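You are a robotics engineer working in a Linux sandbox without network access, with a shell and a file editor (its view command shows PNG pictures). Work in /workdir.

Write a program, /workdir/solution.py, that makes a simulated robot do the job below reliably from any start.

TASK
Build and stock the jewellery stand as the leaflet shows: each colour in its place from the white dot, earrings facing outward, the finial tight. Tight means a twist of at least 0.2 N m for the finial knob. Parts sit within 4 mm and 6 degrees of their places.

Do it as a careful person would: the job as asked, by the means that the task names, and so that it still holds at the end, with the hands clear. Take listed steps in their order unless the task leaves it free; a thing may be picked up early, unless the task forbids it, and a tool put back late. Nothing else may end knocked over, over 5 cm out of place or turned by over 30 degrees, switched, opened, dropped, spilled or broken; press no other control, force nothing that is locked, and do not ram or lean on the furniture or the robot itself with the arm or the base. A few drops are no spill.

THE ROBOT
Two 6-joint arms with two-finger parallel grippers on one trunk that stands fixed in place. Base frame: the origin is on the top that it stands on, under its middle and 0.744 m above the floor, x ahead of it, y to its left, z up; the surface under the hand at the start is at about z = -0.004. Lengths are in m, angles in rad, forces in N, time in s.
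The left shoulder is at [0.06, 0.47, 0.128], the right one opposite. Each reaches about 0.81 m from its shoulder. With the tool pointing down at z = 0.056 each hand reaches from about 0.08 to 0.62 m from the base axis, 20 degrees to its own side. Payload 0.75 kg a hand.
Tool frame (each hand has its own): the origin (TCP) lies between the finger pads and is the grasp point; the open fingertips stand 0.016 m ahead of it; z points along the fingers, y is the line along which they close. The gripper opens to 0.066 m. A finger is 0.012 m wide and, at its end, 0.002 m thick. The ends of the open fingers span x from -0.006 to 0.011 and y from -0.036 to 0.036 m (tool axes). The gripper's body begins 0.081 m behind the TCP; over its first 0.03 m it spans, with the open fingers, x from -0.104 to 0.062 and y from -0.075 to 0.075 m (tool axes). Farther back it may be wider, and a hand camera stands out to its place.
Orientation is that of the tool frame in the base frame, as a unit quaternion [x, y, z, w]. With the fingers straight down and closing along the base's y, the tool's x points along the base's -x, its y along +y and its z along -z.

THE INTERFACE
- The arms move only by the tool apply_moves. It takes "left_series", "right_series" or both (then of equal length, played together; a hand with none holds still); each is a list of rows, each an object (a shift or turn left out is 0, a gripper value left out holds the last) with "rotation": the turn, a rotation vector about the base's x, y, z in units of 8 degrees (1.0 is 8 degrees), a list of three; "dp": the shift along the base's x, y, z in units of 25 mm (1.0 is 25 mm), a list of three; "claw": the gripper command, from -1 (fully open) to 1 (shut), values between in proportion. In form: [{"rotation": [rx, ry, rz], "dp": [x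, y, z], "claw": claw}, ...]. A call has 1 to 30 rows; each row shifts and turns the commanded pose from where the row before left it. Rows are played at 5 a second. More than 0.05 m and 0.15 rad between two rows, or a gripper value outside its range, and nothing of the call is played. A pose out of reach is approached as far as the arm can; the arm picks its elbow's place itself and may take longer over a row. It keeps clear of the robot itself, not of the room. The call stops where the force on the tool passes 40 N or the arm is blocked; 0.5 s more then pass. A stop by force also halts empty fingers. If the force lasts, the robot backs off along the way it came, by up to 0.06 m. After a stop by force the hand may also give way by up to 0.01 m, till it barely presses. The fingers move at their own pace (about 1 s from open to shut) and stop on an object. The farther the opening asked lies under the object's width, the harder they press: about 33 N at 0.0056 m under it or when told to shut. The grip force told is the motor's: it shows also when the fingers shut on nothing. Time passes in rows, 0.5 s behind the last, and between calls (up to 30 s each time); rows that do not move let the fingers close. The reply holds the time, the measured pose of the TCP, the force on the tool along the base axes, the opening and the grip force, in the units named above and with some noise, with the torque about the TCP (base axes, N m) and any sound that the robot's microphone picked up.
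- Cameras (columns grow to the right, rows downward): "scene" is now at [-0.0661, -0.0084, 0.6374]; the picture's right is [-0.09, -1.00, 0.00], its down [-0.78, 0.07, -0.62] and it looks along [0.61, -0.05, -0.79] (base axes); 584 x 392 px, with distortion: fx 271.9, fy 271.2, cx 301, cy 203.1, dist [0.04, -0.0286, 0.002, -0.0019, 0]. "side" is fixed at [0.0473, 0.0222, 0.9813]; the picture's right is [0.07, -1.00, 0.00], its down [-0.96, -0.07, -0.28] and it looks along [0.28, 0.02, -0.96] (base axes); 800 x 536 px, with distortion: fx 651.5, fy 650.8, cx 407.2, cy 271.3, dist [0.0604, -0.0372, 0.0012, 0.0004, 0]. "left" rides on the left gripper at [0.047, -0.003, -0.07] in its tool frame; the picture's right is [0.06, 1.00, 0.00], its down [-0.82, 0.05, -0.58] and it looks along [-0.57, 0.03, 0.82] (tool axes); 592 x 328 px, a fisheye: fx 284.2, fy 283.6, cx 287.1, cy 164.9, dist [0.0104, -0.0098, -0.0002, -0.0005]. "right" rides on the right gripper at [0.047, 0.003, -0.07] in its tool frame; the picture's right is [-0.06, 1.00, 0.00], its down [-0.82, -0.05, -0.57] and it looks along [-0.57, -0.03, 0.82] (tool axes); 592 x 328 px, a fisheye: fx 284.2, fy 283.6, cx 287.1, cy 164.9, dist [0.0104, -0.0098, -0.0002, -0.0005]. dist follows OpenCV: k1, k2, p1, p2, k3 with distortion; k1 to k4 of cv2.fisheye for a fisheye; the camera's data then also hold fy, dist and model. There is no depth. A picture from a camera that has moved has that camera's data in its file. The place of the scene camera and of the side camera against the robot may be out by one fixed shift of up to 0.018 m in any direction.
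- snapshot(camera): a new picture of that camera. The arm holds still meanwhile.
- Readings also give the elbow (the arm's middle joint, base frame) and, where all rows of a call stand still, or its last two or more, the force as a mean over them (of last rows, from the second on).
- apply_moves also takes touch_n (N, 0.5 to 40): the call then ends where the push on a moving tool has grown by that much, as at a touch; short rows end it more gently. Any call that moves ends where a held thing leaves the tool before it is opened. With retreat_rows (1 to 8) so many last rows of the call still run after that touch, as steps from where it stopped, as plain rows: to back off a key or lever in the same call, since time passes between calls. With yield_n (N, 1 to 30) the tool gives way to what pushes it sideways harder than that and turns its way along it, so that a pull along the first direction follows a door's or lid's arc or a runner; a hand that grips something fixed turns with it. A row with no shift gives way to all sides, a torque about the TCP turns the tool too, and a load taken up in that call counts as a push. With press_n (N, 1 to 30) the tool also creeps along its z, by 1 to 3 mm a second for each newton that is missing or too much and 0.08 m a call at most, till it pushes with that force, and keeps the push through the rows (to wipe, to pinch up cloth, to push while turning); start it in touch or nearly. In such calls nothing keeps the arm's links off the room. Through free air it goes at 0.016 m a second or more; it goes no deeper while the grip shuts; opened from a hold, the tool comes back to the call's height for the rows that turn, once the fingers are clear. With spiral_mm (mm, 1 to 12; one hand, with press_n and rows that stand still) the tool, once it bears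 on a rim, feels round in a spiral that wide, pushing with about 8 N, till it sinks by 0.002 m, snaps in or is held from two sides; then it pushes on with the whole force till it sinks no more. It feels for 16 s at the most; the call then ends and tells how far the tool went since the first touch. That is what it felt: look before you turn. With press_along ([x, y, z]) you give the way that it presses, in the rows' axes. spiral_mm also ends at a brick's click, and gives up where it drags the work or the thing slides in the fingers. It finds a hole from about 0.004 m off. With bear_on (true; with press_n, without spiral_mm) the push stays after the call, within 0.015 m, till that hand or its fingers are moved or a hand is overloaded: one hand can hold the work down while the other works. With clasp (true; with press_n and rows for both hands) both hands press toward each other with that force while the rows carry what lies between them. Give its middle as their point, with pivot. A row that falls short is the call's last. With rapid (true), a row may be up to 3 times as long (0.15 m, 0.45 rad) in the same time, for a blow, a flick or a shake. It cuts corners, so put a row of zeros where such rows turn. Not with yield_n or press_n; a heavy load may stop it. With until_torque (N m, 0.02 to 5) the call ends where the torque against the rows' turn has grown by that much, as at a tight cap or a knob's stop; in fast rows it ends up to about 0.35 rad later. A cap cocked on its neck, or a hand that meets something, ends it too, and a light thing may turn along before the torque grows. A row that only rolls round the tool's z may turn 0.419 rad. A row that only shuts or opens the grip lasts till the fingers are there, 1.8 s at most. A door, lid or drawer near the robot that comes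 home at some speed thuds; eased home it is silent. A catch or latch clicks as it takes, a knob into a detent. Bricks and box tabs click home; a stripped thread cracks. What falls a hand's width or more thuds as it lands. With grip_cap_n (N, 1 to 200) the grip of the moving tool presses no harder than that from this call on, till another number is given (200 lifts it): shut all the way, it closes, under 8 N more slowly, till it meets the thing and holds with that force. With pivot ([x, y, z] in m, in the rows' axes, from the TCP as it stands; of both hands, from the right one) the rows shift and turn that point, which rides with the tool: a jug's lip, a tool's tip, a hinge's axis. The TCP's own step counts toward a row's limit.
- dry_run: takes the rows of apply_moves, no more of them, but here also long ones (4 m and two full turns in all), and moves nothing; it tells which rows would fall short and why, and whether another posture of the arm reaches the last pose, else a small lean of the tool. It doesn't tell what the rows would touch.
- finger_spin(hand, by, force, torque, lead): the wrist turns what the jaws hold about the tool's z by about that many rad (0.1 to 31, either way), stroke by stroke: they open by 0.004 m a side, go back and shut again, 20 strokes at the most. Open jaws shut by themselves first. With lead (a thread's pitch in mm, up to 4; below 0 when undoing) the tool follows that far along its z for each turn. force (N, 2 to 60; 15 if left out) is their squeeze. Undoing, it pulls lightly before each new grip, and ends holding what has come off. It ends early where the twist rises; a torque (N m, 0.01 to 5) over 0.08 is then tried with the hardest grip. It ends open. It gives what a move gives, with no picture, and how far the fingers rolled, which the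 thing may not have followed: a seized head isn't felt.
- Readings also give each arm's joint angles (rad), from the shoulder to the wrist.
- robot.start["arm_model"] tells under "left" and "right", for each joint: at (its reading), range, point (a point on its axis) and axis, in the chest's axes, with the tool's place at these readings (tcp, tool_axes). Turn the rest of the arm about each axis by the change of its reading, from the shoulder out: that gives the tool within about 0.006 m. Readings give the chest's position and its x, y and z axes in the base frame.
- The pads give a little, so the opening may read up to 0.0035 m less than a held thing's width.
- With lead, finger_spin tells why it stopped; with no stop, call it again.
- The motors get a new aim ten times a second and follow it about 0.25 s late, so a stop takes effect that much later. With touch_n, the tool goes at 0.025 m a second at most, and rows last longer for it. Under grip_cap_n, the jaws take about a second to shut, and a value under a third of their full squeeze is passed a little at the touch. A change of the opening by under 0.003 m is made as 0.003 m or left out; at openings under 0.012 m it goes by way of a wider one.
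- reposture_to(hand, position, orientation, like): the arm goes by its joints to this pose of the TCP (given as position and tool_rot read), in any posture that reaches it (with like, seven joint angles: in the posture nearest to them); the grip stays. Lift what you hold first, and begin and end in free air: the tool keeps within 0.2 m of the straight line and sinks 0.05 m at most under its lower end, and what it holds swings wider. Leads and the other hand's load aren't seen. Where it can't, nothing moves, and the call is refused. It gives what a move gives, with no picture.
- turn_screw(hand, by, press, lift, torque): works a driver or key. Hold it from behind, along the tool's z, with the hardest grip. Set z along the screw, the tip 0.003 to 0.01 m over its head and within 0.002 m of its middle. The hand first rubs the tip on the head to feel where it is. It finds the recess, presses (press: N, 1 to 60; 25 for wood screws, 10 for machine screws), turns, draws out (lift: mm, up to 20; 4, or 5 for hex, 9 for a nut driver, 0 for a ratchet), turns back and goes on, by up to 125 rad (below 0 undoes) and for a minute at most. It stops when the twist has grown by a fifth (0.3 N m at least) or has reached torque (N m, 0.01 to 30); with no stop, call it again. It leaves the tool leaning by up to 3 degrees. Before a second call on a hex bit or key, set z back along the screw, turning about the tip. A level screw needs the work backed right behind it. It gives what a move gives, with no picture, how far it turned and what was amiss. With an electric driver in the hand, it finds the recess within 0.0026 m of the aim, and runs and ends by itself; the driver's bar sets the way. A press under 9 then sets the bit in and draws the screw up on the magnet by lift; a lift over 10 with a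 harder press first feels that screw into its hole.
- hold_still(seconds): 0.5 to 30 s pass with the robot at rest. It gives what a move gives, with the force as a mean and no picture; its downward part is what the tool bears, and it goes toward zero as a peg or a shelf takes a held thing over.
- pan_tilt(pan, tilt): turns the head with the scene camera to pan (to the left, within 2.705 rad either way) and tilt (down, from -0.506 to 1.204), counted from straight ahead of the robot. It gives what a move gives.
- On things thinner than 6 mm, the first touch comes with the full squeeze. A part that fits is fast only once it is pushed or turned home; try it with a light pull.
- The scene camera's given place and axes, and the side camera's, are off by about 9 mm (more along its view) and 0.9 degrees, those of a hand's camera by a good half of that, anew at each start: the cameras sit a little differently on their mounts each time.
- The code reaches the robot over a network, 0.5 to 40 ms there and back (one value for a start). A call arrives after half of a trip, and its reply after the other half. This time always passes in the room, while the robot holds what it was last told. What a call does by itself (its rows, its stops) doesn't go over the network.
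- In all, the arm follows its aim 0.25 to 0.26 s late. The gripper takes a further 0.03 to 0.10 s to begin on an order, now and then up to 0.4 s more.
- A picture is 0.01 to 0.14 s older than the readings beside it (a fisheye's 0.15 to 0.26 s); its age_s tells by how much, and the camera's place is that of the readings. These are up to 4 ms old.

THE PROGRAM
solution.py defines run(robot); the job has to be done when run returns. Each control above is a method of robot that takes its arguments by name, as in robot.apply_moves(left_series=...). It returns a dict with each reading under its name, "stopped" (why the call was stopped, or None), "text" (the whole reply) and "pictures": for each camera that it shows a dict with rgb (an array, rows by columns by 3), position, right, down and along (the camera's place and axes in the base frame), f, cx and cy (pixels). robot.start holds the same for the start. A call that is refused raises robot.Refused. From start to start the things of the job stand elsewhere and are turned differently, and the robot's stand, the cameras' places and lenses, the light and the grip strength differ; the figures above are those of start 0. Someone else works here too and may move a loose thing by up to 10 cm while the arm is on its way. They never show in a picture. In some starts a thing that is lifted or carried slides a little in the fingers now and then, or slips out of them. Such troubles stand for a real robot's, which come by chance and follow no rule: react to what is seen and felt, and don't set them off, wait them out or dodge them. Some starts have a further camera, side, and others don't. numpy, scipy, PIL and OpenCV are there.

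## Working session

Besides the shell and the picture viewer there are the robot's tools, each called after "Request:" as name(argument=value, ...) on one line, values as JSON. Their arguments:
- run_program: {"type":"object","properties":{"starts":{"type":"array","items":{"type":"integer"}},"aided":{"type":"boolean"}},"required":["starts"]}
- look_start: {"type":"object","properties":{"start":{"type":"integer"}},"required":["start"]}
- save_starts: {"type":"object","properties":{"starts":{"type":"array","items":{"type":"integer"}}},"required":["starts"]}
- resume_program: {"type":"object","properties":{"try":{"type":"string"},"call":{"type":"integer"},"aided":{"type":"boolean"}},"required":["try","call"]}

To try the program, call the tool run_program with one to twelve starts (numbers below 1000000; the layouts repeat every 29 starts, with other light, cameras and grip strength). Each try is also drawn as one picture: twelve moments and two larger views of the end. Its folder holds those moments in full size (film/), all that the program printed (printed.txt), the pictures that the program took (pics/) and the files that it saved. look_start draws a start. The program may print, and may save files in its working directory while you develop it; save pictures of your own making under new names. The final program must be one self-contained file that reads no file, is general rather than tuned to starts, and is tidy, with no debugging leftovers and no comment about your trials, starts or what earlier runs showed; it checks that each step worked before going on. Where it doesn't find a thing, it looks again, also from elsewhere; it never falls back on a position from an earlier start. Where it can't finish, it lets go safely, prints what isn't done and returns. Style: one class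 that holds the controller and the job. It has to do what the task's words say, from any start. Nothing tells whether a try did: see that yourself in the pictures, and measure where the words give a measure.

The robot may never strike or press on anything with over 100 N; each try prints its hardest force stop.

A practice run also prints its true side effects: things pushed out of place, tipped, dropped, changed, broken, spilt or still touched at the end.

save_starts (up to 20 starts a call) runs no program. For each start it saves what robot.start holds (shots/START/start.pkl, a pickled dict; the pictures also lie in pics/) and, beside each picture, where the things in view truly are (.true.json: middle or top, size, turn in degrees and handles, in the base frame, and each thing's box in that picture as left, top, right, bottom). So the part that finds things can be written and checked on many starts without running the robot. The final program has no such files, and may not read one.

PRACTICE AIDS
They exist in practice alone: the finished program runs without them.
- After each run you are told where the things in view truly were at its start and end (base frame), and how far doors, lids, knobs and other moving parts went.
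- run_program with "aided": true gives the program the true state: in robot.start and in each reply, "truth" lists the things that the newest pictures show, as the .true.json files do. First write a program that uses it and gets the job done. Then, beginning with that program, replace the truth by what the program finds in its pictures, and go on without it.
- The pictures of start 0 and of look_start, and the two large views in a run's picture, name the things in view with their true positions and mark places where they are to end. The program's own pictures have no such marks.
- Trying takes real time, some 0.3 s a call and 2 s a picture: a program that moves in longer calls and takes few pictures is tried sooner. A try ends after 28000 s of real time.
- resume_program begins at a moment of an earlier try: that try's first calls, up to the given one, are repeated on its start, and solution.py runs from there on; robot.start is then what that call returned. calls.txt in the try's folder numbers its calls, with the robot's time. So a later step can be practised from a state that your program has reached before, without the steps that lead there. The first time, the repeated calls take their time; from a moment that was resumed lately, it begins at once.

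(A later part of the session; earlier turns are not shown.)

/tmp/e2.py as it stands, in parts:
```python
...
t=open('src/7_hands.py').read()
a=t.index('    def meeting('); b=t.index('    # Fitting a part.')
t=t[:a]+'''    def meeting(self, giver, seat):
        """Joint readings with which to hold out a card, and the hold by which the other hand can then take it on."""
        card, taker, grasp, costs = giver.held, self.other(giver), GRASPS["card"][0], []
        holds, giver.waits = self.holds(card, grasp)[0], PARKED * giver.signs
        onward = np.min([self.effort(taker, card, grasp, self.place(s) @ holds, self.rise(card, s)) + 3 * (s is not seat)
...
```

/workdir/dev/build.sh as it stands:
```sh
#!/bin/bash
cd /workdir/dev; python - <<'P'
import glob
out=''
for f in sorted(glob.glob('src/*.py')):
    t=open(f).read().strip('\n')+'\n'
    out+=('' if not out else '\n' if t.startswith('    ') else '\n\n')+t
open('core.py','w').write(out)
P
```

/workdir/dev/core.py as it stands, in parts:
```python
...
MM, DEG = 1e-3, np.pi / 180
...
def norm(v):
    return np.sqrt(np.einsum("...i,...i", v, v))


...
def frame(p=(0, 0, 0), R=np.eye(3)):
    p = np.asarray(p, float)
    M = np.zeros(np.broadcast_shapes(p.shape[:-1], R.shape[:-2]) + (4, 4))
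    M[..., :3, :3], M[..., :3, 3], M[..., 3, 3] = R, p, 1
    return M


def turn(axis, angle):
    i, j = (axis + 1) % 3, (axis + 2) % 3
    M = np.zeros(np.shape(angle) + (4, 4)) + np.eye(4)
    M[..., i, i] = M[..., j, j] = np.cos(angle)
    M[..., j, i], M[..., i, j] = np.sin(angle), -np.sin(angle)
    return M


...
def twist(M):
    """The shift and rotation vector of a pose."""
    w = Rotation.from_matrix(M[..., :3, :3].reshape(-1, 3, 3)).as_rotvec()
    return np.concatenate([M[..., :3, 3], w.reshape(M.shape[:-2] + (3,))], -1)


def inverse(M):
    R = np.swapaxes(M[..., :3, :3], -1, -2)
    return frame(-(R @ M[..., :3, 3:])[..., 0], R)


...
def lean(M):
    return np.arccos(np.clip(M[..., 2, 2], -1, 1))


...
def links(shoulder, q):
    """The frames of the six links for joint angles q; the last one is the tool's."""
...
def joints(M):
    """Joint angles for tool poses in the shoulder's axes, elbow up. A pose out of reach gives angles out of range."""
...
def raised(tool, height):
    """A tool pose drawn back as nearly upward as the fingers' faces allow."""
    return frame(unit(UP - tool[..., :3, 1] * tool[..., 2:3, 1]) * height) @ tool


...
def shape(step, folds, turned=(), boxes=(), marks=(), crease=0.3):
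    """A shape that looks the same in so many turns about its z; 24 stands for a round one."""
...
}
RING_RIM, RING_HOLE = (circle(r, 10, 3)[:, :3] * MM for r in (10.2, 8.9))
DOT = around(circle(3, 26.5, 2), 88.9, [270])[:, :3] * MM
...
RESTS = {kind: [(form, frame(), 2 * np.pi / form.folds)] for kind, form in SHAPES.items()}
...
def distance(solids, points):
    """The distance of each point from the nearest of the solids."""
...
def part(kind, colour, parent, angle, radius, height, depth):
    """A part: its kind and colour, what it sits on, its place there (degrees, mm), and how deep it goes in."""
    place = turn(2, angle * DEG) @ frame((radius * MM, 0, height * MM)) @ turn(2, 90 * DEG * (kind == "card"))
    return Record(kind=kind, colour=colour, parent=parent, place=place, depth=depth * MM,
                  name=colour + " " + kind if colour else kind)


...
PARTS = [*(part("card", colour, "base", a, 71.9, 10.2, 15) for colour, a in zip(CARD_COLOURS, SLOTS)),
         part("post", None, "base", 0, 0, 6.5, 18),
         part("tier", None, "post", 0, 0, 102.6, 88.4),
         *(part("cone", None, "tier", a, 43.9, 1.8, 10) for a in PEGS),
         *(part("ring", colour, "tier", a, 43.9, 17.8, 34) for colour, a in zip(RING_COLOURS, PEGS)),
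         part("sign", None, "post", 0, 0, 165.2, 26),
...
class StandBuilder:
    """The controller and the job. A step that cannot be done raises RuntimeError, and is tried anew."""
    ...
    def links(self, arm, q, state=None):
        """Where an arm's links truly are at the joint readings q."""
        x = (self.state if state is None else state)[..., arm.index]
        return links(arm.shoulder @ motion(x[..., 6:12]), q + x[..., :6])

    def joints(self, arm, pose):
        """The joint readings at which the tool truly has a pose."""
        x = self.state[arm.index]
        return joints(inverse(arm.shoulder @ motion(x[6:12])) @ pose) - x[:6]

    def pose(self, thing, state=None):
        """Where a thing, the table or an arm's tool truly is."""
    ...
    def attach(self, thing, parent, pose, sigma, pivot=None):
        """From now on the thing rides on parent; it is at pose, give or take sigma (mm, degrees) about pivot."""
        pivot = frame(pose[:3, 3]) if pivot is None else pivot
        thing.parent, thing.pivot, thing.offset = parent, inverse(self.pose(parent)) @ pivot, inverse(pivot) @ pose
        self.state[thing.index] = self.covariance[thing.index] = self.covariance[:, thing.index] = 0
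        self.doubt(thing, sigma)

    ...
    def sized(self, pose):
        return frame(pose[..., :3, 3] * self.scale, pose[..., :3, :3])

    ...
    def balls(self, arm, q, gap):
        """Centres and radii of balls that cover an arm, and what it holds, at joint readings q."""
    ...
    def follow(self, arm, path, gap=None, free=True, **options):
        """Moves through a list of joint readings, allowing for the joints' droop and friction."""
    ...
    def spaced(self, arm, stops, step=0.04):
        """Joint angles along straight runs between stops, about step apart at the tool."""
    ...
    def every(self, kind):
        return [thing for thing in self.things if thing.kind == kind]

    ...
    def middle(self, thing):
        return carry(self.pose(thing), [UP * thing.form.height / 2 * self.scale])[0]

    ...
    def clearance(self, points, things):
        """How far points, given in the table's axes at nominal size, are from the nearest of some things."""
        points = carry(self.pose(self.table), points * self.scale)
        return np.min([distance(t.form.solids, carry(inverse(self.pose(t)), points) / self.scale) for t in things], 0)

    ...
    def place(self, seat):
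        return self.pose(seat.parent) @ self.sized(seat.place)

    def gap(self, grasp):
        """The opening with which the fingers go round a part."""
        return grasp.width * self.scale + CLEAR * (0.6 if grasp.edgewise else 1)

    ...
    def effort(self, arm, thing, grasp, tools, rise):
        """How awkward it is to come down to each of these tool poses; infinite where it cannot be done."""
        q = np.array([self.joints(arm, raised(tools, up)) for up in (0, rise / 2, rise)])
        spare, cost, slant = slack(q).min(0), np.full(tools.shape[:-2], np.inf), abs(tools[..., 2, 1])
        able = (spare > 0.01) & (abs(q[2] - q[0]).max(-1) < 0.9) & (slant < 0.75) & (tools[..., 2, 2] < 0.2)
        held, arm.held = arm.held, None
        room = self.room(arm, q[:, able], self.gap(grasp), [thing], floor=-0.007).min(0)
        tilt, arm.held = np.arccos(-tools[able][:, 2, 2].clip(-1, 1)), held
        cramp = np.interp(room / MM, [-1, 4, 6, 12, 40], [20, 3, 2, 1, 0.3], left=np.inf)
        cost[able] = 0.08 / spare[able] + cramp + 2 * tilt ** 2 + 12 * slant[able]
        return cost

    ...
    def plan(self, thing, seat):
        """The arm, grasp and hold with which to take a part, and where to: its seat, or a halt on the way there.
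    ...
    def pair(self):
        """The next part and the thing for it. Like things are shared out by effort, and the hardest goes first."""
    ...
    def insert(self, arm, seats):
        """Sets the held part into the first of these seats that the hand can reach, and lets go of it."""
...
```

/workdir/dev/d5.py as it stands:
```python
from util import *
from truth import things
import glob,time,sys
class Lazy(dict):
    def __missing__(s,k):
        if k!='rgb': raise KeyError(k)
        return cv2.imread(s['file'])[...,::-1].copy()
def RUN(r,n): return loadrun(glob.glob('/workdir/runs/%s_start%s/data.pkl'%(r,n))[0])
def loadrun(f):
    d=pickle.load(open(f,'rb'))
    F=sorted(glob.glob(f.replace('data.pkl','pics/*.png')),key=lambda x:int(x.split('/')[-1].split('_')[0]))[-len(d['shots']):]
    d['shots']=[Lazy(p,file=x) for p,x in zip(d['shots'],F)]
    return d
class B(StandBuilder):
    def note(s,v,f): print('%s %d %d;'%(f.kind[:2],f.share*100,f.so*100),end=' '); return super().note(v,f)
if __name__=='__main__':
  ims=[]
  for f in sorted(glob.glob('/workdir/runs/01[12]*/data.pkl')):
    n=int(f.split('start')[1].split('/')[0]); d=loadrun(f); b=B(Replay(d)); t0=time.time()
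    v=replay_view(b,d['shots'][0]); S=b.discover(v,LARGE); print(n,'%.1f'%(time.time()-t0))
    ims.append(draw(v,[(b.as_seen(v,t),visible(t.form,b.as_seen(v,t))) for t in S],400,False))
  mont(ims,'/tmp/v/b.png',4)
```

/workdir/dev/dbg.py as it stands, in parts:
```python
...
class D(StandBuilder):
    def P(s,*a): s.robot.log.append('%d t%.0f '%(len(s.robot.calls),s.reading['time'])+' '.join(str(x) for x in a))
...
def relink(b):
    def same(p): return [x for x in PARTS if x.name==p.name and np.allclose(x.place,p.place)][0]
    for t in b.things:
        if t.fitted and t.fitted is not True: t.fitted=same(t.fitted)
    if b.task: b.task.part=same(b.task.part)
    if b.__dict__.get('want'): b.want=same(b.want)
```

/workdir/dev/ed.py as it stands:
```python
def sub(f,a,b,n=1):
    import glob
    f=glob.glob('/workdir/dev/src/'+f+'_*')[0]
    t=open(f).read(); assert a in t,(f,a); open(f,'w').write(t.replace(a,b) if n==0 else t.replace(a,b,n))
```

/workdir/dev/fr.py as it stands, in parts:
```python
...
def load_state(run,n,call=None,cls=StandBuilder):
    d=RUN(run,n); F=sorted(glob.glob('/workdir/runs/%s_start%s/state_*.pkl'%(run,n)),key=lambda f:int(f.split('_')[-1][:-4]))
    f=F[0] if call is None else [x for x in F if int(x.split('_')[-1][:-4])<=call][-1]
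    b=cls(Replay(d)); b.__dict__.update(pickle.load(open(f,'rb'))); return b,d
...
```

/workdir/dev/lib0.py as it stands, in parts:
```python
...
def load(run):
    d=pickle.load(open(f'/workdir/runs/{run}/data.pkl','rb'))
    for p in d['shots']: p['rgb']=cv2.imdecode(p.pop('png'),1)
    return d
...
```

```bash
cd /workdir/dev; cat rec.py | head -50; cat fr.py | head -20; python - <<'P'
from ed import sub
sub('2','''RING_RIM, RING_HOLE =''','''
# The space round a pedestal in which the robot may refuse to move a hand.
GUARD = shape(50, 4, [[(122, 0), (122, 100)]], [(102, 102, 0, 75)]).solids

RING_RIM, RING_HOLE =''')
sub('7','''        tilt, arm.held = np.arccos''','''        centres, radii = self.balls(arm, q[0, able], self.gap(grasp))
        guarded = (distance(GUARD, centres - arm.shoulder[:3, 3] * [1, 1, 0]) < radii)[:, :-3].any(1)
        tilt, arm.held = np.arccos''')
sub('7','''+ 12 * slant[able]''','''+ 12 * slant[able] + 10 * guarded''')
P
./build.sh; awk 'length>120' core.py; ls ../runs/*/state_*.pkl | cut -d/ -f3 | uniq | tr '\n' ' '
```

```text
from util import *
import time,traceback
class Rec:
    """records readings and pictures"""
    def __init__(s,r): s.r=r; s.start=r.start; s.Refused=r.Refused; s.last=s.slim(r.start); s.shots=[]; s.log=[]; s.calls=[]; s.tag=''; s.truth=r.start.get('truth')
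    def slim(s,d): return {k:v for k,v in d.items() if k not in('pictures','truth')}
    def where(s): return '/'.join(f.name for f in traceback.extract_stack() if f.filename.endswith('core.py'))
    def snapshot(s,camera):
        r=s.r.snapshot(camera=camera); p=dict(r['pictures'][camera],cam=camera,tag=s.where(),read=s.last,truth=r.get('truth'),call=len(s.calls)); s.truth=r.get('truth')
        p.pop('rgb'); s.shots.append(p); s.calls.append(('snapshot',camera,len(s.shots)-1,p['tag'])); return r
    def __getattr__(s,n):
        def f(**k):
            r=getattr(s.r,n)(**k); s.last=s.slim(r); s.calls.append((n,k,s.last,s.where())); return r
        return f
    def save(s,**k): pickle.dump(dict(start=s.slim(s.start),shots=s.shots,log=s.log,calls=s.calls,**k),open('data.pkl','wb'))
"""forced replay of survey views on a saved state"""
from d5 import *
def load_state(run,n,call=None,cls=StandBuilder):
    d=RUN(run,n); F=sorted(glob.glob('/workdir/runs/%s_start%s/state_*.pkl'%(run,n)),key=lambda f:int(f.split('_')[-1][:-4]))
    f=F[0] if call is None else [x for x in F if int(x.split('_')[-1][:-4])<=call][-1]
    b=cls(Replay(d)); b.__dict__.update(pickle.load(open(f,'rb'))); return b,d
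if __name__=='__main__':
  for n in sys.argv[2:]:
    b,d=load_state(sys.argv[1],n) if glob.glob('/workdir/runs/%s_start%s/state_*'%(sys.argv[1],n)) else (None,None)
    old=[(t.kind,b.middle(t)) for t in b.loose(SMALL)]; b.things=[t for t in b.things if t.kind not in SMALL]; b.hints=[]; k=0
    for p in d['shots']:
        if 'survey' in p['tag']: b.discover(replay_view(b,p),SMALL); k+=1
    print(n,k,'views',len(b.loose(SMALL)),'things; hints',[(h.kind,int(1e3*min(norm((m-h.place*b.scale)[:2]) for _,m in old))) for h in b.hints])
017_start17 017_start21 018_start17 019_start17 022_start32 022_start34 022_start37 022_start39 022_start49 022_start52 022_start56 023_start34 023_start37 023_start49 023_start56 024_start60 024_start61 024_start65 024_start70 025_start60 026_start60 028_start60 029_start62 029_start63 029_start64 029_start66 031_start61 031_start62 031_start63 031_start67 033_start68 033_start69 033_start71 033_start72 035_start103 035_start107 035_start110 035_start114 035_start115 035_start30 035_start32 035_start60 035_start61 035_start92 035_start96 035_start97 037_start107 037_start110 037_start114 037_start115 037_start30 037_start32 037_start60 037_start61 037_start92 037_start97 038_start60 038_start69 038_start71 038_start72 038_start74 038_start92 038_start97 039_start117 039_start118 039_start119 039_start120 039_start121 039_start125 039_start126 039_start136 039_start30 039_start60 040_start60 041_start122 041_start123 041_start124 041_start127 041_start128 041_start129 041_start130 041_start131 041_start132 041_start147 045_start1004 045_start1005 045_start1009 045_start1011 045_start1012 045_start1013 045_start1014 045_start1021 045_start1036 045_start1044 045_start111 045_start129 047_start1012 048_start1012 049_start210 049_start211 049_start212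 049_start213 049_start214 049_start215 049_start216 049_start217 049_start218 049_start219 049_start220 049_start221 051_start227 
```

```bash
cd /workdir/dev; cat > gd4.py <<'P'
import os; os.environ['OPENBLAS_NUM_THREADS']='1'
from fr import *
from dbg import relink
import core
G=core.GUARD; G0=G*[1,.01,.01,.01,.01]
def tr(b,f,seat):
    b.rng=np.random.default_rng(0)
    try: arm,g,h,t=b.plan(f,seat)
    except RuntimeError as e: return 'NONE'
    return '%s%d>%s'%(arm.name[0],180-lean(b.pose(f)@h)/DEG,'seat' if t is seat else 'halt%d%s'%(lean(t.place)/DEG,b.place(t)[:2,3].round(2)))
for run in sys.argv[1:]:
  for dd in sorted(glob.glob('../runs/%s_start*'%run)):
    n=dd.split('start')[1]; F=sorted(glob.glob(dd+'/state_*.pkl'),key=lambda f:int(f.split('_')[-1][:-4])); b,d=load_state(run,n); o=[]
    for f in F[1:]:
        b.__dict__.update(pickle.load(open(f,'rb'))); relink(b)
        if not b.to_do or any(a.held for a in b.arms) or b.setbacks: continue
        b.search=lambda *a:None
        try: part,t=b.pair()
        except Exception: continue
        if t.fallen: continue
        seat=b.seat(part); core.GUARD=G; x=tr(b,t,seat); core.GUARD=G0; y=tr(b,t,seat)
        if x!=y: o.append('%s%s: %s => %s'%(part.name,b.middle(t)[:2].round(2),y,x))
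    print(run,n,*o,sep=' | ',flush=True)
P
(timeout 500 python gd4.py 051 049 > /tmp/g1.txt 2>&1 &) ; timeout 500 python gd4.py 045 > /tmp/g2.txt 2>&1; sleep 20; cat /tmp/g1.txt /tmp/g2.txt
```

```text
051 | 227
049 | 210
049 | 211
049 | 212
049 | 213
049 | 214
049 | 215
049 | 216
049 | 217
049 | 218
049 | 219
049 | 220
049 | 221
045 | 1004
045 | 1005
045 | 1009 | yellow card[0.19 0.37]: l1>seat => l10>seat
045 | 1011
045 | 1012
045 | 1013
045 | 1014
045 | 1021
045 | 1036
045 | 1044
045 | 111
045 | 129
```

```bash
cd /workdir; grep STATE runs/051_start227/log.txt | sed -n 9,12p; cat > dev/sol_guard2.py <<'P'
import os; os.environ['OPENBLAS_NUM_THREADS']='1'
import sys,pickle,time,glob; sys.path.insert(0,'/workdir/dev')
import core
from core import *
from dbg import relink
def run(robot):
    b=StandBuilder(robot); rng=np.random.default_rng(0); t0=time.time(); G=core.GUARD; G0=G*[1,.01,.01,.01,.01]
    for arm in b.arms: b.follow(arm,b.spaced(arm,[arm.q,arm.waits]),0.03)
    cmd={a.name:a.command for a in b.arms}
    n=[l.split()[0] for l in open('/workdir/runs/051_start227/log.txt') if 'STATE cone' in l][0]
    b.__dict__.update(pickle.load(open('/workdir/runs/051_start227/state_%s.pkl'%n,'rb'))); relink(b); b.setbacks=0
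    cone=max(b.every('cone'),key=lambda t:lean(b.pose(t))); home=b.pose(cone); res={}
    def blocked_(arm,tool):
        q=np.array([b.joints(arm,raised(tool,h)) for h in np.linspace(.05,0,8)])
        path=np.vstack([np.linspace(cmd[arm.name],q[0]-[0,.35,0,0,0,0],18),np.linspace(q[0]-[0,.35,0,0,0,0],q[0],5)[1:-1],q]); P=links(arm.shoulder,path)[-1]
        sh,tu=np.diff(P[:,:3,3],axis=0),twist(P[1:]@inverse(P[:-1]))[:,3:]
        x=robot.dry_run(**{arm.name+'_series':[{"dp":list(a/.025),"rotation":list(t/(8*DEG))} for a,t in zip(sh,tu)]})['text']
        return ' 28 (' in x
    def tr(seat):
        o=''
        for leg in range(3):
            try: arm,g,h,t=b.plan(cone,seat)
            except RuntimeError: return o+'N'
            if blocked_(arm,b.pose(cone)@h): return o+'B'
            if t is seat: return o+'s'
            o+='h'; b.attach(cone,b.table,b.place(t),[1]*6)
        return o
    k=0
    while time.time()-t0<330:
        k+=1; seat=b.seat(PARTS[8+k%4]); M=home
        while k%2:
            p=np.array([rng.uniform(.05,.3),rng.uniform(-.5,-.2),0])
            if b.clearance(p[None],[t for t in b.things if t is not cone])[0]>.03 and norm(p-[.06,-.47,0])<.26:
                M=b.pose(b.table)@b.sized(frame(p)@turn(2,rng.uniform(0,6.3))@RESTS['cone'][1][1]); break
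        for name,g in (('new',G),('old',G0)):
            core.GUARD=g; b.rng=np.random.default_rng(k); b.attach(cone,b.table,M,[1]*6); res.setdefault((k%2,name),[]).append(tr(seat))
    for key,v in res.items(): print(key,*v)
P
cp dev/sol_guard2.py solution.py
```

```text
370 t704 STATE tier
406 t765 STATE cone
455 t855 STATE cone
479 t894 STATE cone
```

Request:
run_program(starts=[227], aided=true)

```text
start 227: the program ran to its end; ended at 224 s after 79 calls; force stops 0; side effects: none; picture: runs/054_start227/film.png
truly, at the start (base frame, m): jewellery stand base middle [0.331, -0.072, 0.009], turned -95.0 degrees; stand post middle [0.448, -0.267, 0.094], turned 14.0 degrees; ring tier middle [0.391, 0.126, 0.026], turned 124.0 degrees; header sign middle [0.479, -0.157, 0.009], turned 79.0 degrees; ring cone middle [0.487, -0.342, 0.006], turned 79.0 degrees; resin ring middle [0.183, -0.179, 0.001], turned -25.0 degrees; ring cone middle [0.302, -0.275, 0.021], turned -141.0 degrees; resin ring middle [0.265, -0.485, 0.001], turned 106.0 degrees; ring cone middle [0.296, -0.203, 0.021], turned 151.0 degrees; resin ring middle [0.223, -0.257, 0.001], turned 80.0 degrees; ring cone middle [0.378, -0.444, 0.021], turned -125.0 degrees; resin ring middle [0.237, -0.433, 0.001], turned -65.0 degrees; drop earring card middle [0.26, 0.202, 0.03], turned -84.0 degrees; drop earring card middle [0.222, 0.127, 0.03], turned -84.0 degrees; drop earring card middle [0.207, 0.266, 0.03], turned -84.0 degrees; drop earring card middle [0.268, 0.132, 0.03], turned -84.0 degrees
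truly, at the end (base frame, m): jewellery stand base middle [0.331, -0.072, 0.009], turned -95.0 degrees; stand post middle [0.448, -0.267, 0.094], turned 14.0 degrees; ring tier middle [0.391, 0.126, 0.026], turned 124.0 degrees; header sign middle [0.479, -0.157, 0.009], turned 79.0 degrees; ring cone middle [0.487, -0.342, 0.006], turned 79.0 degrees; resin ring middle [0.183, -0.179, 0.001], turned -25.0 degrees; ring cone middle [0.302, -0.275, 0.021], turned -141.0 degrees; resin ring middle [0.265, -0.485, 0.001], turned 106.0 degrees; ring cone middle [0.296, -0.203, 0.021], turned 151.0 degrees; resin ring middle [0.223, -0.257, 0.001], turned 80.0 degrees; ring cone middle [0.378, -0.444, 0.021], turned -125.0 degrees; resin ring middle [0.237, -0.433, 0.001], turned -65.0 degrees; drop earring card middle [0.26, 0.202, 0.03], turned -84.0 degrees; drop earring card middle [0.222, 0.127, 0.03], turned -84.0 degrees; drop earring card middle [0.207, 0.266, 0.03], turned -84.0 degrees; drop earring card middle [0.268, 0.132, 0.03], turned -84.0 degrees
(1, 'new') s s s hs s s hs s hs s s s
(1, 'old') s s s hs s s hs s B s s s
(0, 'new') hs hs hs hs hs hs hs hs hs hs hs hs
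(0, 'old') hs hs hs hs hs hs hs hs hs hs hs hs
```

```bash
cd /workdir; cp dev/core.py dev/final_v4.py; cp dev/core.py solution.py; python -m pyflakes solution.py 2>/dev/null; grep -n "open(\|pickle\|truth" solution.py
```

```text
(no output)
```

Request:
run_program(starts=[232,233,234,235,236,237,238,239,240,241,242,243])

```text
start 232: the program ran to its end; ended at 1818 s after 1012 calls; force stops 0; side effects: none; picture: runs/055_start232/film.png
truly, at the start (base frame, m): jewellery stand base middle [0.338, 0.083, 0.009], turned -89.0 degrees; stand post middle [0.233, -0.242, 0.094], turned -75.0 degrees; ring tier middle [0.404, 0.314, 0.026], turned -77.0 degrees; header sign middle [0.481, 0.101, 0.009], turned -103.0 degrees; ring cone middle [0.363, -0.048, 0.021], turned 22.0 degrees; resin ring middle [0.485, -0.017, 0.001], turned -90.0 degrees; ring cone middle [0.206, -0.01, 0.021], turned -127.0 degrees; resin ring middle [0.191, -0.118, 0.001], turned 15.0 degrees; ring cone middle [0.526, -0.158, 0.021], turned 12.0 degrees; resin ring middle [0.443, -0.282, 0.001], turned -88.0 degrees; ring cone middle [0.445, -0.323, 0.021], turned -83.0 degrees; resin ring middle [0.303, -0.28, 0.001], turned 171.0 degrees; drop earring card middle [0.255, 0.302, 0.03], turned -101.0 degrees; drop earring card middle [0.195, 0.242, 0.03], turned -101.0 degrees; drop earring card middle [0.223, 0.38, 0.03], turned -101.0 degrees; drop earring card middle [0.241, 0.233, 0.03], turned -101.0 degrees
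truly, at the end (base frame, m): jewellery stand base middle [0.337, 0.084, 0.009], turned -90.0 degrees; stand post middle [0.337, 0.084, 0.1], turned -1.0 degrees; ring tier middle [0.337, 0.084, 0.133], turned 89.0 degrees; header sign middle [0.337, 0.084, 0.176], turned -91.0 degrees; ring cone middle [0.307, 0.115, 0.129], turned 6.0 degrees; resin ring middle [0.307, 0.115, 0.125], turned -121.0 degrees; ring cone middle [0.367, 0.114, 0.129], turned -99.0 degrees; resin ring middle [0.306, 0.055, 0.125], turned 118.0 degrees; ring cone middle [0.306, 0.054, 0.129], turned 34.0 degrees; resin ring middle [0.367, 0.053, 0.125], turned -91.0 degrees; ring cone middle [0.367, 0.054, 0.129], turned -93.0 degrees; resin ring middle [0.366, 0.113, 0.125], turned 6.0 degrees; drop earring card middle [0.275, 0.121, 0.035], turned -120.0 degrees; drop earring card middle [0.274, 0.049, 0.035], turned -60.0 degrees; drop earring card middle [0.337, 0.012, 0.035], turned 0.0 degrees; drop earring card middle [0.399, 0.048, 0.035], turned 60.0 degrees

start 233: the program ran to its end; ended at 1723 s after 955 calls; force stops 0; side effects: none; picture: runs/055_start233/film.png
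truly, at the start (base frame, m): jewellery stand base middle [0.283, 0.044, 0.004], turned -119.0 degrees; stand post middle [0.346, -0.238, 0.091], turned -18.0 degrees; ring tier middle [0.454, 0.322, 0.022], turned -6.0 degrees; header sign middle [0.554, -0.258, 0.004], turned 99.0 degrees; ring cone middle [0.419, -0.322, 0.016], turned 140.0 degrees; resin ring middle [0.56, -0.356, -0.004], turned -142.0 degrees; ring cone middle [0.283, -0.148, 0.016], turned -177.0 degrees; resin ring middle [0.32, -0.29, -0.004], turned 75.0 degrees; ring cone middle [0.396, -0.107, 0.016], turned -9.0 degrees; resin ring middle [0.242, -0.334, -0.004], turned 7.0 degrees; ring cone middle [0.48, 0.064, 0.016], turned -109.0 degrees; resin ring middle [0.34, -0.117, -0.004], turned -140.0 degrees; drop earring card middle [0.29, 0.295, 0.026], turned -122.0 degrees; drop earring card middle [0.212, 0.26, 0.026], turned -122.0 degrees; drop earring card middle [0.288, 0.382, 0.026], turned -122.0 degrees; drop earring card middle [0.252, 0.234, 0.026], turned -122.0 degrees
truly, at the end (base frame, m): jewellery stand base middle [0.283, 0.044, 0.004], turned -120.0 degrees; stand post middle [0.284, 0.044, 0.097], turned -30.0 degrees; ring tier middle [0.284, 0.044, 0.131], turned 60.0 degrees; header sign middle [0.284, 0.044, 0.174], turned -121.0 degrees; ring cone middle [0.295, 0.002, 0.127], turned 154.0 degrees; resin ring middle [0.273, 0.088, 0.123], turned -97.0 degrees; ring cone middle [0.326, 0.055, 0.127], turned 108.0 degrees; resin ring middle [0.242, 0.033, 0.123], turned -135.0 degrees; ring cone middle [0.242, 0.033, 0.127], turned -69.0 degrees; resin ring middle [0.295, 0.003, 0.123], turned -46.0 degrees; ring cone middle [0.273, 0.087, 0.127],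 turned -131.0 degrees; resin ring middle [0.327, 0.056, 0.123], turned -110.0 degrees; drop earring card middle [0.246, 0.107, 0.031], turned -150.0 degrees; drop earring card middle [0.209, 0.045, 0.031], turned -90.0 degrees; drop earring card middle [0.247, -0.018, 0.031], turned -30.0 degrees; drop earring card middle [0.319, -0.019, 0.031], turned 30.0 degrees

start 234: the program ran to its end; ended at 1922 s after 1056 calls; force stops 0; side effects: none; picture: runs/055_start234/film.png
truly, at the start (base frame, m): jewellery stand base middle [0.274, -0.031, 0.005], turned -92.0 degrees; stand post middle [0.356, 0.156, 0.088], turned 163.0 degrees; ring tier middle [0.377, 0.273, 0.022], turned 178.0 degrees; header sign middle [0.132, -0.215, 0.005], turned -50.0 degrees; ring cone middle [0.449, -0.246, 0.016], turned -127.0 degrees; resin ring middle [0.138, -0.325, -0.003], turned -31.0 degrees; ring cone middle [0.391, -0.328, 0.016], turned -110.0 degrees; resin ring middle [0.514, -0.262, -0.003], turned 121.0 degrees; ring cone middle [0.221, -0.255, 0.016], turned -20.0 degrees; resin ring middle [0.238, -0.435, -0.003], turned -2.0 degrees; ring cone middle [0.216, -0.305, 0.016], turned 53.0 degrees; resin ring middle [0.238, -0.367, -0.003], turned 68.0 degrees; drop earring card middle [0.25, 0.247, 0.025], turned -79.0 degrees; drop earring card middle [0.218, 0.171, 0.025], turned -79.0 degrees; drop earring card middle [0.192, 0.306, 0.025], turned -79.0 degrees; drop earring card middle [0.263, 0.18, 0.025], turned -79.0 degrees
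truly, at the end (base frame, m): jewellery stand base middle [0.271, -0.037, 0.005], turned -100.0 degrees; stand post middle [0.271, -0.037, 0.093], turned 171.0 degrees; ring tier middle [0.271, -0.037, 0.125], turned -11.0 degrees; header sign middle [0.271, -0.037, 0.167], turned -101.0 degrees; ring cone middle [0.237, -0.061, 0.121], turned 1.0 degrees; resin ring middle [0.247, -0.003, 0.118], turned 49.0 degrees; ring cone middle [0.306, -0.014, 0.121], turned -83.0 degrees; resin ring middle [0.238, -0.061, 0.118], turned -78.0 degrees; ring cone middle [0.248, -0.003, 0.121], turned 172.0 degrees; resin ring middle [0.295, -0.072, 0.118], turned -95.0 degrees; ring cone middle [0.295, -0.072, 0.121], turned -99.0 degrees; resin ring middle [0.307, -0.014, 0.118], turned -121.0 degrees; drop earring card middle [0.218, 0.008, 0.03], turned -130.0 degrees; drop earring card middle [0.206, -0.061, 0.03], turned -70.0 degrees; drop earring card middle [0.259, -0.107, 0.03], turned -10.0 degrees; drop earring card middle [0.325, -0.081, 0.03], turned 50.0 degrees

start 235: the program ran to its end; ended at 1880 s after 1065 calls; force stops 0; side effects: none; picture: runs/055_start235/film.png
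truly, at the start (base frame, m): jewellery stand base middle [0.332, 0.002, 0.008], turned -94.0 degrees; stand post middle [0.231, -0.178, 0.092], turned 129.0 degrees; ring tier middle [0.437, 0.266, 0.025], turned -39.0 degrees; header sign middle [0.465, -0.01, 0.007], turned -107.0 degrees; ring cone middle [0.197, -0.081, 0.019], turned 8.0 degrees; resin ring middle [0.137, -0.106, 0.0], turned 21.0 degrees; ring cone middle [0.533, -0.196, 0.019], turned -87.0 degrees; resin ring middle [0.58, -0.285, 0.0], turned -85.0 degrees; ring cone middle [0.292, -0.175, 0.019], turned -154.0 degrees; resin ring middle [0.388, -0.398, 0.0], turned 68.0 degrees; ring cone middle [0.312, -0.344, 0.019], turned 80.0 degrees; resin ring middle [0.219, -0.126, 0.0], turned -19.0 degrees; drop earring card middle [0.26, 0.259, 0.029], turned -111.0 degrees; drop earring card middle [0.192, 0.211, 0.029], turned -111.0 degrees; drop earring card middle [0.241, 0.341, 0.029], turned -111.0 degrees; drop earring card middle [0.235, 0.195, 0.029], turned -111.0 degrees
truly, at the end (base frame, m): jewellery stand base middle [0.333, 0.001, 0.008], turned -105.0 degrees; stand post middle [0.333, 0.001, 0.097], turned 75.0 degrees; ring tier middle [0.333, 0.001, 0.13], turned 164.0 degrees; header sign middle [0.333, 0.001, 0.172], turned -106.0 degrees; ring cone middle [0.313, 0.038, 0.126], turned 38.0 degrees; resin ring middle [0.313, 0.038, 0.122], turned 103.0 degrees; ring cone middle [0.37, 0.021, 0.126], turned -72.0 degrees; resin ring middle [0.297, -0.02, 0.122], turned 5.0 degrees; ring cone middle [0.296, -0.019, 0.126], turned 48.0 degrees; resin ring middle [0.353, -0.037, 0.122], turned -23.0 degrees; ring cone middle [0.354, -0.036, 0.126], turned -56.0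 degrees; resin ring middle [0.371, 0.021, 0.122], turned -80.0 degrees; drop earring card middle [0.284, 0.05, 0.033], turned -135.0 degrees; drop earring card middle [0.266, -0.017, 0.033], turned -75.0 degrees; drop earring card middle [0.315, -0.067, 0.033], turned -15.0 degrees; drop earring card middle [0.383, -0.048, 0.033], turned 45.0 degrees

start 236: the program ran to its end; ended at 2077 s after 1169 calls; force stops 0; side effects: none; picture: runs/055_start236/film.png
truly, at the start (base frame, m): jewellery stand base middle [0.231, -0.053, 0.012], turned -87.0 degrees; stand post middle [0.383, -0.018, 0.098], turned -171.0 degrees; ring tier middle [0.385, 0.144, 0.029], turned 16.0 degrees; header sign middle [0.474, 0.281, 0.012], turned -15.0 degrees; ring cone middle [0.494, -0.094, 0.024], turned 23.0 degrees; resin ring middle [0.369, -0.461, 0.004], turned 49.0 degrees; ring cone middle [0.437, -0.176, 0.024], turned 94.0 degrees; resin ring middle [0.295, -0.187, 0.004], turned -36.0 degrees; ring cone middle [0.514, -0.3, 0.024], turned -69.0 degrees; resin ring middle [0.264, -0.422, 0.004], turned 33.0 degrees; ring cone middle [0.307, -0.242, 0.024], turned -1.0 degrees; resin ring middle [0.225, -0.369, 0.004], turned -102.0 degrees; drop earring card middle [0.256, 0.203, 0.033], turned -92.0 degrees; drop earring card middle [0.206, 0.134, 0.033], turned -92.0 degrees; drop earring card middle [0.21, 0.275, 0.033], turned -92.0 degrees; drop earring card middle [0.254, 0.133, 0.033], turned -92.0 degrees
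truly, at the end (base frame, m): jewellery stand base middle [0.231, -0.053, 0.012], turned -88.0 degrees; stand post middle [0.231, -0.053, 0.103], turned -176.0 degrees; ring tier middle [0.231, -0.053, 0.137], turned -89.0 degrees; header sign middle [0.231, -0.053, 0.18], turned -88.0 degrees; ring cone middle [0.262, -0.083, 0.133], turned 131.0 degrees; resin ring middle [0.2, -0.024, 0.129], turned -138.0 degrees; ring cone middle [0.201, -0.084, 0.133], turned 45.0 degrees; resin ring middle [0.202, -0.084, 0.129], turned 40.0 degrees; ring cone middle [0.261, -0.022, 0.133], turned -39.0 degrees; resin ring middle [0.262, -0.084, 0.129], turned -55.0 degrees; ring cone middle [0.2, -0.023, 0.133], turned -111.0 degrees; resin ring middle [0.26, -0.023, 0.129], turned -117.0 degrees; drop earring card middle [0.168, -0.019, 0.038], turned -118.0 degrees; drop earring card middle [0.17, -0.09, 0.038], turned -58.0 degrees; drop earring card middle [0.234, -0.126, 0.038], turned 2.0 degrees; drop earring card middle [0.295, -0.087, 0.038], turned 62.0 degrees

start 237: the program ran to its end; ended at 1918 s after 1091 calls; force stops 0; side effects: none; picture: runs/055_start237/film.png
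truly, at the start (base frame, m): jewellery stand base middle [0.284, 0.121, 0.01], turned -23.0 degrees; stand post middle [0.317, -0.24, 0.097], turned -73.0 degrees; ring tier middle [0.423, 0.391, 0.028], turned -72.0 degrees; header sign middle [0.546, -0.041, 0.01], turned -105.0 degrees; ring cone middle [0.223, -0.107, 0.022], turned 91.0 degrees; resin ring middle [0.278, -0.295, 0.002], turned -112.0 degrees; ring cone middle [0.21, -0.242, 0.022], turned -116.0 degrees; resin ring middle [0.091, -0.187, 0.002], turned -32.0 degrees; ring cone middle [0.294, -0.058, 0.007], turned -134.0 degrees; resin ring middle [0.173, -0.121, 0.002], turned 2.0 degrees; ring cone middle [0.254, -0.204, 0.022], turned 52.0 degrees; resin ring middle [0.453, -0.266, 0.002], turned 113.0 degrees; drop earring card middle [0.25, 0.378, 0.032], turned -114.0 degrees; drop earring card middle [0.177, 0.331, 0.032], turned -114.0 degrees; drop earring card middle [0.235, 0.463, 0.032], turned -114.0 degrees; drop earring card middle [0.221, 0.312, 0.032], turned -114.0 degrees
truly, at the end (base frame, m): jewellery stand base middle [0.285, 0.119, 0.01], turned -24.0 degrees; stand post middle [0.285, 0.12, 0.103], turned -114.0 degrees; ring tier middle [0.285, 0.12, 0.136], turned -24.0 degrees; header sign middle [0.285, 0.12, 0.18], turned -25.0 degrees; ring cone middle [0.326, 0.135, 0.132], turned 31.0 degrees; resin ring middle [0.244, 0.103, 0.128], turned 92.0 degrees; ring cone middle [0.244, 0.104, 0.132], turned -52.0 degrees; resin ring middle [0.301, 0.079, 0.128], turned -143.0 degrees; ring cone middle [0.269, 0.16, 0.132], turned 69.0 degrees; resin ring middle [0.326, 0.135, 0.128], turned 68.0 degrees; ring cone middle [0.301, 0.079, 0.132], turned -19.0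 degrees; resin ring middle [0.269, 0.16, 0.128], turned 19.0 degrees; drop earring card middle [0.226, 0.076, 0.037], turned -54.0 degrees; drop earring card middle [0.293, 0.046, 0.037], turned 6.0 degrees; drop earring card middle [0.351, 0.09, 0.037], turned 66.0 degrees; drop earring card middle [0.344, 0.162, 0.037], turned 126.0 degrees

start 238: the program ran to its end; ended at 2035 s after 1149 calls; force stops 0; side effects: none; picture: runs/055_start238/film.png
truly, at the start (base frame, m): jewellery stand base middle [0.246, -0.054, 0.011], turned -180.0 degrees; stand post middle [0.446, -0.145, 0.093], turned 140.0 degrees; ring tier middle [0.397, 0.115, 0.028], turned -100.0 degrees; header sign middle [0.462, -0.065, 0.011], turned -90.0 degrees; ring cone middle [0.252, -0.265, 0.022], turned 126.0 degrees; resin ring middle [0.251, -0.438, 0.003], turned 150.0 degrees; ring cone middle [0.222, -0.308, 0.022], turned -1.0 degrees; resin ring middle [0.352, -0.211, 0.003], turned -117.0 degrees; ring cone middle [0.182, -0.214, 0.022], turned -133.0 degrees; resin ring middle [0.385, -0.12, 0.003], turned 61.0 degrees; ring cone middle [0.497, -0.367, 0.022], turned 140.0 degrees; resin ring middle [0.095, -0.203, 0.003], turned -89.0 degrees; drop earring card middle [0.299, 0.165, 0.031], turned -95.0 degrees; drop earring card middle [0.249, 0.101, 0.031], turned -95.0 degrees; drop earring card middle [0.26, 0.235, 0.031], turned -95.0 degrees; drop earring card middle [0.294, 0.098, 0.031], turned -95.0 degrees
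truly, at the end (base frame, m): jewellery stand base middle [0.247, -0.057, 0.011], turned 173.0 degrees; stand post middle [0.247, -0.057, 0.098], turned 175.0 degrees; ring tier middle [0.247, -0.057, 0.13], turned -97.0 degrees; header sign middle [0.247, -0.057, 0.171], turned 173.0 degrees; ring cone middle [0.272, -0.089, 0.126], turned 28.0 degrees; resin ring middle [0.28, -0.032, 0.122], turned -17.0 degrees; ring cone middle [0.222, -0.024, 0.126], turned 94.0 degrees; resin ring middle [0.223, -0.025, 0.122], turned -9.0 degrees; ring cone middle [0.279, -0.032, 0.126], turned -126.0 degrees; resin ring middle [0.215, -0.082, 0.122], turned -32.0 degrees; ring cone middle [0.214, -0.082, 0.126], turned -88.0 degrees; resin ring middle [0.273, -0.088, 0.122], turned 106.0 degrees; drop earring card middle [0.287, -0.002, 0.036], turned 143.0 degrees; drop earring card middle [0.22, 0.006, 0.036], turned -157.0 degrees; drop earring card middle [0.178, -0.049, 0.036], turned -97.0 degrees; drop earring card middle [0.206, -0.112, 0.036], turned -37.0 degrees

start 239: the program ran to its end; ended at 1007 s after 500 calls; force stops 0; side effects: none; picture: runs/055_start239/film.png
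truly, at the start (base frame, m): jewellery stand base middle [0.29, 0.062, 0.012], turned 180.0 degrees; stand post middle [0.531, -0.346, 0.096], turned 175.0 degrees; ring tier middle [0.41, 0.27, 0.029], turned 103.0 degrees; header sign middle [0.475, 0.049, 0.012], turned 113.0 degrees; ring cone middle [0.261, -0.13, 0.023], turned 26.0 degrees; resin ring middle [0.309, -0.093, 0.004], turned 161.0 degrees; ring cone middle [0.432, -0.06, 0.023], turned -44.0 degrees; resin ring middle [0.533, -0.102, 0.004], turned 26.0 degrees; ring cone middle [0.2, -0.115, 0.023], turned -91.0 degrees; resin ring middle [0.233, -0.227, 0.004], turned 26.0 degrees; ring cone middle [0.49, -0.288, 0.023], turned -64.0 degrees; resin ring middle [0.633, -0.192, 0.004], turned -7.0 degrees; drop earring card middle [0.297, 0.34, 0.033], turned -86.0 degrees; drop earring card middle [0.256, 0.267, 0.033], turned -86.0 degrees; drop earring card middle [0.246, 0.406, 0.033], turned -86.0 degrees; drop earring card middle [0.302, 0.271, 0.033], turned -86.0 degrees
truly, at the end (base frame, m): jewellery stand base middle [0.289, 0.063, 0.012], turned 180.0 degrees; stand post middle [0.289, 0.063, 0.102], turned 180.0 degrees; ring tier middle [0.145, 0.211, 0.029], turned 47.0 degrees; header sign middle [0.475, 0.049, 0.012], turned 113.0 degrees; ring cone middle [0.261, -0.13, 0.023], turned 26.0 degrees; resin ring middle [0.309, -0.093, 0.004], turned 161.0 degrees; ring cone middle [0.432, -0.06, 0.023], turned -44.0 degrees; resin ring middle [0.533, -0.102, 0.004], turned 26.0 degrees; ring cone middle [0.2, -0.115, 0.023], turned -91.0 degrees; resin ring middle [0.233, -0.227, 0.004], turned 26.0 degrees; ring cone middle [0.49, -0.288, 0.023], turned -64.0 degrees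; resin ring middle [0.633, -0.192, 0.004], turned -7.0 degrees; drop earring card middle [0.324, 0.122, 0.038], turned 150.0 degrees; drop earring card middle [0.254, 0.124, 0.038], turned -150.0 degrees; drop earring card middle [0.218, 0.064, 0.038], turned -90.0 degrees; drop earring card middle [0.253, 0.002, 0.038], turned -30.0 degrees
Stopped at: tier (its place has moved). Not done: tier, cone, cone, cone, cone, yellow ring, red ring, teal ring, white ring, sign, finial, tightening the finial.

start 240: the program ran to its end; ended at 1776 s after 1006 calls; force stops 0; side effects: none; picture: runs/055_start240/film.png
truly, at the start (base frame, m): jewellery stand base middle [0.19, 0.131, 0.008], turned -106.0 degrees; stand post middle [0.412, 0.085, 0.095], turned -9.0 degrees; ring tier middle [0.43, 0.366, 0.026], turned 100.0 degrees; header sign middle [0.348, 0.151, 0.008], turned -84.0 degrees; ring cone middle [0.307, -0.129, 0.02], turned -32.0 degrees; resin ring middle [0.352, -0.286, 0.0], turned 98.0 degrees; ring cone middle [0.192, -0.109, 0.02], turned -85.0 degrees; resin ring middle [0.269, -0.077, 0.0], turned -4.0 degrees; ring cone middle [0.282, -0.278, 0.02], turned -151.0 degrees; resin ring middle [0.454, 0.04, 0.0], turned 178.0 degrees; ring cone middle [0.435, -0.193, 0.02], turned -94.0 degrees; resin ring middle [0.49, 0.137, 0.0], turned -78.0 degrees; drop earring card middle [0.27, 0.392, 0.03], turned -122.0 degrees; drop earring card middle [0.192, 0.356, 0.03], turned -122.0 degrees; drop earring card middle [0.268, 0.479, 0.03], turned -122.0 degrees; drop earring card middle [0.232, 0.331, 0.03], turned -122.0 degrees
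truly, at the end (base frame, m): jewellery stand base middle [0.19, 0.13, 0.008], turned -107.0 degrees; stand post middle [0.19, 0.13, 0.101], turned -17.0 degrees; ring tier middle [0.19, 0.131, 0.135], turned -107.0 degrees; header sign middle [0.19, 0.131, 0.179], turned -107.0 degrees; ring cone middle [0.169, 0.169, 0.131], turned 72.0 degrees; resin ring middle [0.169, 0.168, 0.127], turned 171.0 degrees; ring cone middle [0.228, 0.151, 0.131], turned 139.0 degrees; resin ring middle [0.151, 0.11, 0.127], turned -43.0 degrees; ring cone middle [0.151, 0.11, 0.131], turned -11.0 degrees; resin ring middle [0.211, 0.093, 0.127], turned -26.0 degrees; ring cone middle [0.21, 0.092, 0.131], turned -104.0 degrees; resin ring middle [0.229, 0.152, 0.127], turned 100.0 degrees; drop earring card middle [0.14, 0.184, 0.035], turned -137.0 degrees; drop earring card middle [0.118, 0.114, 0.035], turned -77.0 degrees; drop earring card middle [0.169, 0.061, 0.035], turned -16.0 degrees; drop earring card middle [0.239, 0.077, 0.035], turned 43.0 degrees

start 241: the program ran to its end; ended at 1742 s after 983 calls; force stops 0; side effects: none; picture: runs/055_start241/film.png
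truly, at the start (base frame, m): jewellery stand base middle [0.177, -0.002, 0.009], turned 96.0 degrees; stand post middle [0.46, -0.201, 0.09], turned 29.0 degrees; ring tier middle [0.406, 0.293, 0.025], turned 88.0 degrees; header sign middle [0.45, 0.1, 0.009], turned -81.0 degrees; ring cone middle [0.21, -0.201, 0.02], turned -78.0 degrees; resin ring middle [0.178, -0.247, 0.001], turned -26.0 degrees; ring cone middle [0.313, -0.302, 0.006], turned 179.0 degrees; resin ring middle [0.239, -0.313, 0.001], turned 142.0 degrees; ring cone middle [0.453, -0.283, 0.02], turned -164.0 degrees; resin ring middle [0.423, -0.29, 0.001], turned -33.0 degrees; ring cone middle [0.205, -0.153, 0.02], turned -13.0 degrees; resin ring middle [0.266, -0.175, 0.001], turned -52.0 degrees; drop earring card middle [0.268, 0.298, 0.029], turned -79.0 degrees; drop earring card middle [0.238, 0.224, 0.029], turned -79.0 degrees; drop earring card middle [0.211, 0.355, 0.029], turned -79.0 degrees; drop earring card middle [0.281, 0.233, 0.029], turned -79.0 degrees
truly, at the end (base frame, m): jewellery stand base middle [0.178, -0.002, 0.009], turned 95.0 degrees; stand post middle [0.178, -0.002, 0.095], turned -86.0 degrees; ring tier middle [0.178, -0.002, 0.126], turned -87.0 degrees; header sign middle [0.178, -0.002, 0.167], turned 93.0 degrees; ring cone middle [0.147, 0.025, 0.123], turned -128.0 degrees; resin ring middle [0.208, -0.028, 0.119], turned -106.0 degrees; ring cone middle [0.208, -0.029, 0.123], turned 46.0 degrees; resin ring middle [0.204, 0.029, 0.119], turned -34.0 degrees; ring cone middle [0.205, 0.029, 0.123], turned -133.0 degrees; resin ring middle [0.147, 0.024, 0.119], turned 180.0 degrees; ring cone middle [0.151, -0.033, 0.123], turned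 -91.0 degrees; resin ring middle [0.15, -0.033, 0.119], turned 17.0 degrees; drop earring card middle [0.24, -0.03, 0.034], turned 65.0 degrees; drop earring card middle [0.234, 0.036, 0.034], turned 125.0 degrees; drop earring card middle [0.173, 0.067, 0.034], turned -175.0 degrees; drop earring card middle [0.117, 0.027, 0.034], turned -115.0 degrees

start 242: the program ran to its end; ended at 1938 s after 1111 calls; force stops 0; side effects: none; picture: runs/055_start242/film.png
truly, at the start (base frame, m): jewellery stand base middle [0.35, 0.113, 0.005], turned -96.0 degrees; stand post middle [0.337, -0.165, 0.09], turned 175.0 degrees; ring tier middle [0.463, 0.358, 0.022], turned -66.0 degrees; header sign middle [0.506, 0.047, 0.005], turned -83.0 degrees; ring cone middle [0.247, -0.035, 0.017], turned -164.0 degrees; resin ring middle [0.596, -0.092, -0.003], turned -170.0 degrees; ring cone middle [0.312, -0.267, 0.017], turned 63.0 degrees; resin ring middle [0.511, -0.244, -0.003], turned 86.0 degrees; ring cone middle [0.333, -0.317, 0.017], turned 61.0 degrees; resin ring middle [0.312, -0.115, -0.003], turned -83.0 degrees; ring cone middle [0.411, 0.022, 0.002], turned -72.0 degrees; resin ring middle [0.314, -0.02, -0.003], turned 118.0 degrees; drop earring card middle [0.326, 0.401, 0.026], turned -78.0 degrees; drop earring card middle [0.295, 0.323, 0.026], turned -78.0 degrees; drop earring card middle [0.266, 0.46, 0.026], turned -78.0 degrees; drop earring card middle [0.34, 0.333, 0.026], turned -78.0 degrees
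truly, at the end (base frame, m): jewellery stand base middle [0.348, 0.115, 0.005], turned -102.0 degrees; stand post middle [0.348, 0.115, 0.095], turned -102.0 degrees; ring tier middle [0.348, 0.115, 0.128], turned 78.0 degrees; header sign middle [0.347, 0.115, 0.171], turned -102.0 degrees; ring cone middle [0.383, 0.139, 0.124], turned -168.0 degrees; resin ring middle [0.325, 0.149, 0.12], turned 131.0 degrees; ring cone middle [0.371, 0.08, 0.124], turned -166.0 degrees; resin ring middle [0.313, 0.091, 0.12], turned -172.0 degrees; ring cone middle [0.312, 0.092, 0.124], turned -8.0 degrees; resin ring middle [0.371, 0.08, 0.12], turned -72.0 degrees; ring cone middle [0.324, 0.15, 0.124], turned -38.0 degrees; resin ring middle [0.383, 0.139, 0.12], turned -24.0 degrees; drop earring card middle [0.295, 0.162, 0.031], turned -132.0 degrees; drop earring card middle [0.281, 0.092, 0.031], turned -72.0 degrees; drop earring card middle [0.334, 0.045, 0.031], turned -12.0 degrees; drop earring card middle [0.4, 0.068, 0.031], turned 48.0 degrees

start 243: the program ran to its end; ended at 1690 s after 962 calls; force stops 0; side effects: none; picture: runs/055_start243/film.png
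truly, at the start (base frame, m): jewellery stand base middle [0.305, 0.077, 0.011], turned -98.0 degrees; stand post middle [0.49, -0.265, 0.095], turned 39.0 degrees; ring tier middle [0.386, 0.434, 0.028], turned 91.0 degrees; header sign middle [0.456, 0.151, 0.011], turned -64.0 degrees; ring cone middle [0.237, -0.084, 0.023], turned -41.0 degrees; resin ring middle [0.291, -0.258, 0.003], turned 158.0 degrees; ring cone middle [0.301, -0.121, 0.023], turned -142.0 degrees; resin ring middle [0.114, 0.024, 0.003], turned -122.0 degrees; ring cone middle [0.243, -0.279, 0.023], turned 34.0 degrees; resin ring middle [0.471, -0.274, 0.003], turned -147.0 degrees; ring cone middle [0.182, -0.3, 0.023], turned -173.0 degrees; resin ring middle [0.313, -0.07, 0.003], turned 18.0 degrees; drop earring card middle [0.27, 0.317, 0.032], turned -82.0 degrees; drop earring card middle [0.234, 0.242, 0.032], turned -82.0 degrees; drop earring card middle [0.215, 0.379, 0.032], turned -82.0 degrees; drop earring card middle [0.28, 0.249, 0.032], turned -82.0 degrees
truly, at the end (base frame, m): jewellery stand base middle [0.304, 0.077, 0.011], turned -113.0 degrees; stand post middle [0.304, 0.077, 0.1], turned 159.0 degrees; ring tier middle [0.304, 0.077, 0.133], turned -112.0 degrees; header sign middle [0.304, 0.077, 0.175], turned 67.0 degrees; ring cone middle [0.343, 0.094, 0.129], turned -128.0 degrees; resin ring middle [0.288, 0.115, 0.125], turned -134.0 degrees; ring cone middle [0.288, 0.116, 0.129], turned -112.0 degrees; resin ring middle [0.267, 0.061, 0.125], turned 109.0 degrees; ring cone middle [0.266, 0.061, 0.129], turned -173.0 degrees; resin ring middle [0.32, 0.039, 0.125], turned -175.0 degrees; ring cone middle [0.321, 0.039, 0.129], turned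 60.0 degrees; resin ring middle [0.343, 0.093, 0.125], turned -57.0 degrees; drop earring card middle [0.262, 0.132, 0.037], turned -143.0 degrees; drop earring card middle [0.235, 0.067, 0.037], turned -82.0 degrees; drop earring card middle [0.278, 0.012, 0.037], turned -23.0 degrees; drop earring card middle [0.347, 0.022, 0.037], turned 38.0 degrees
```

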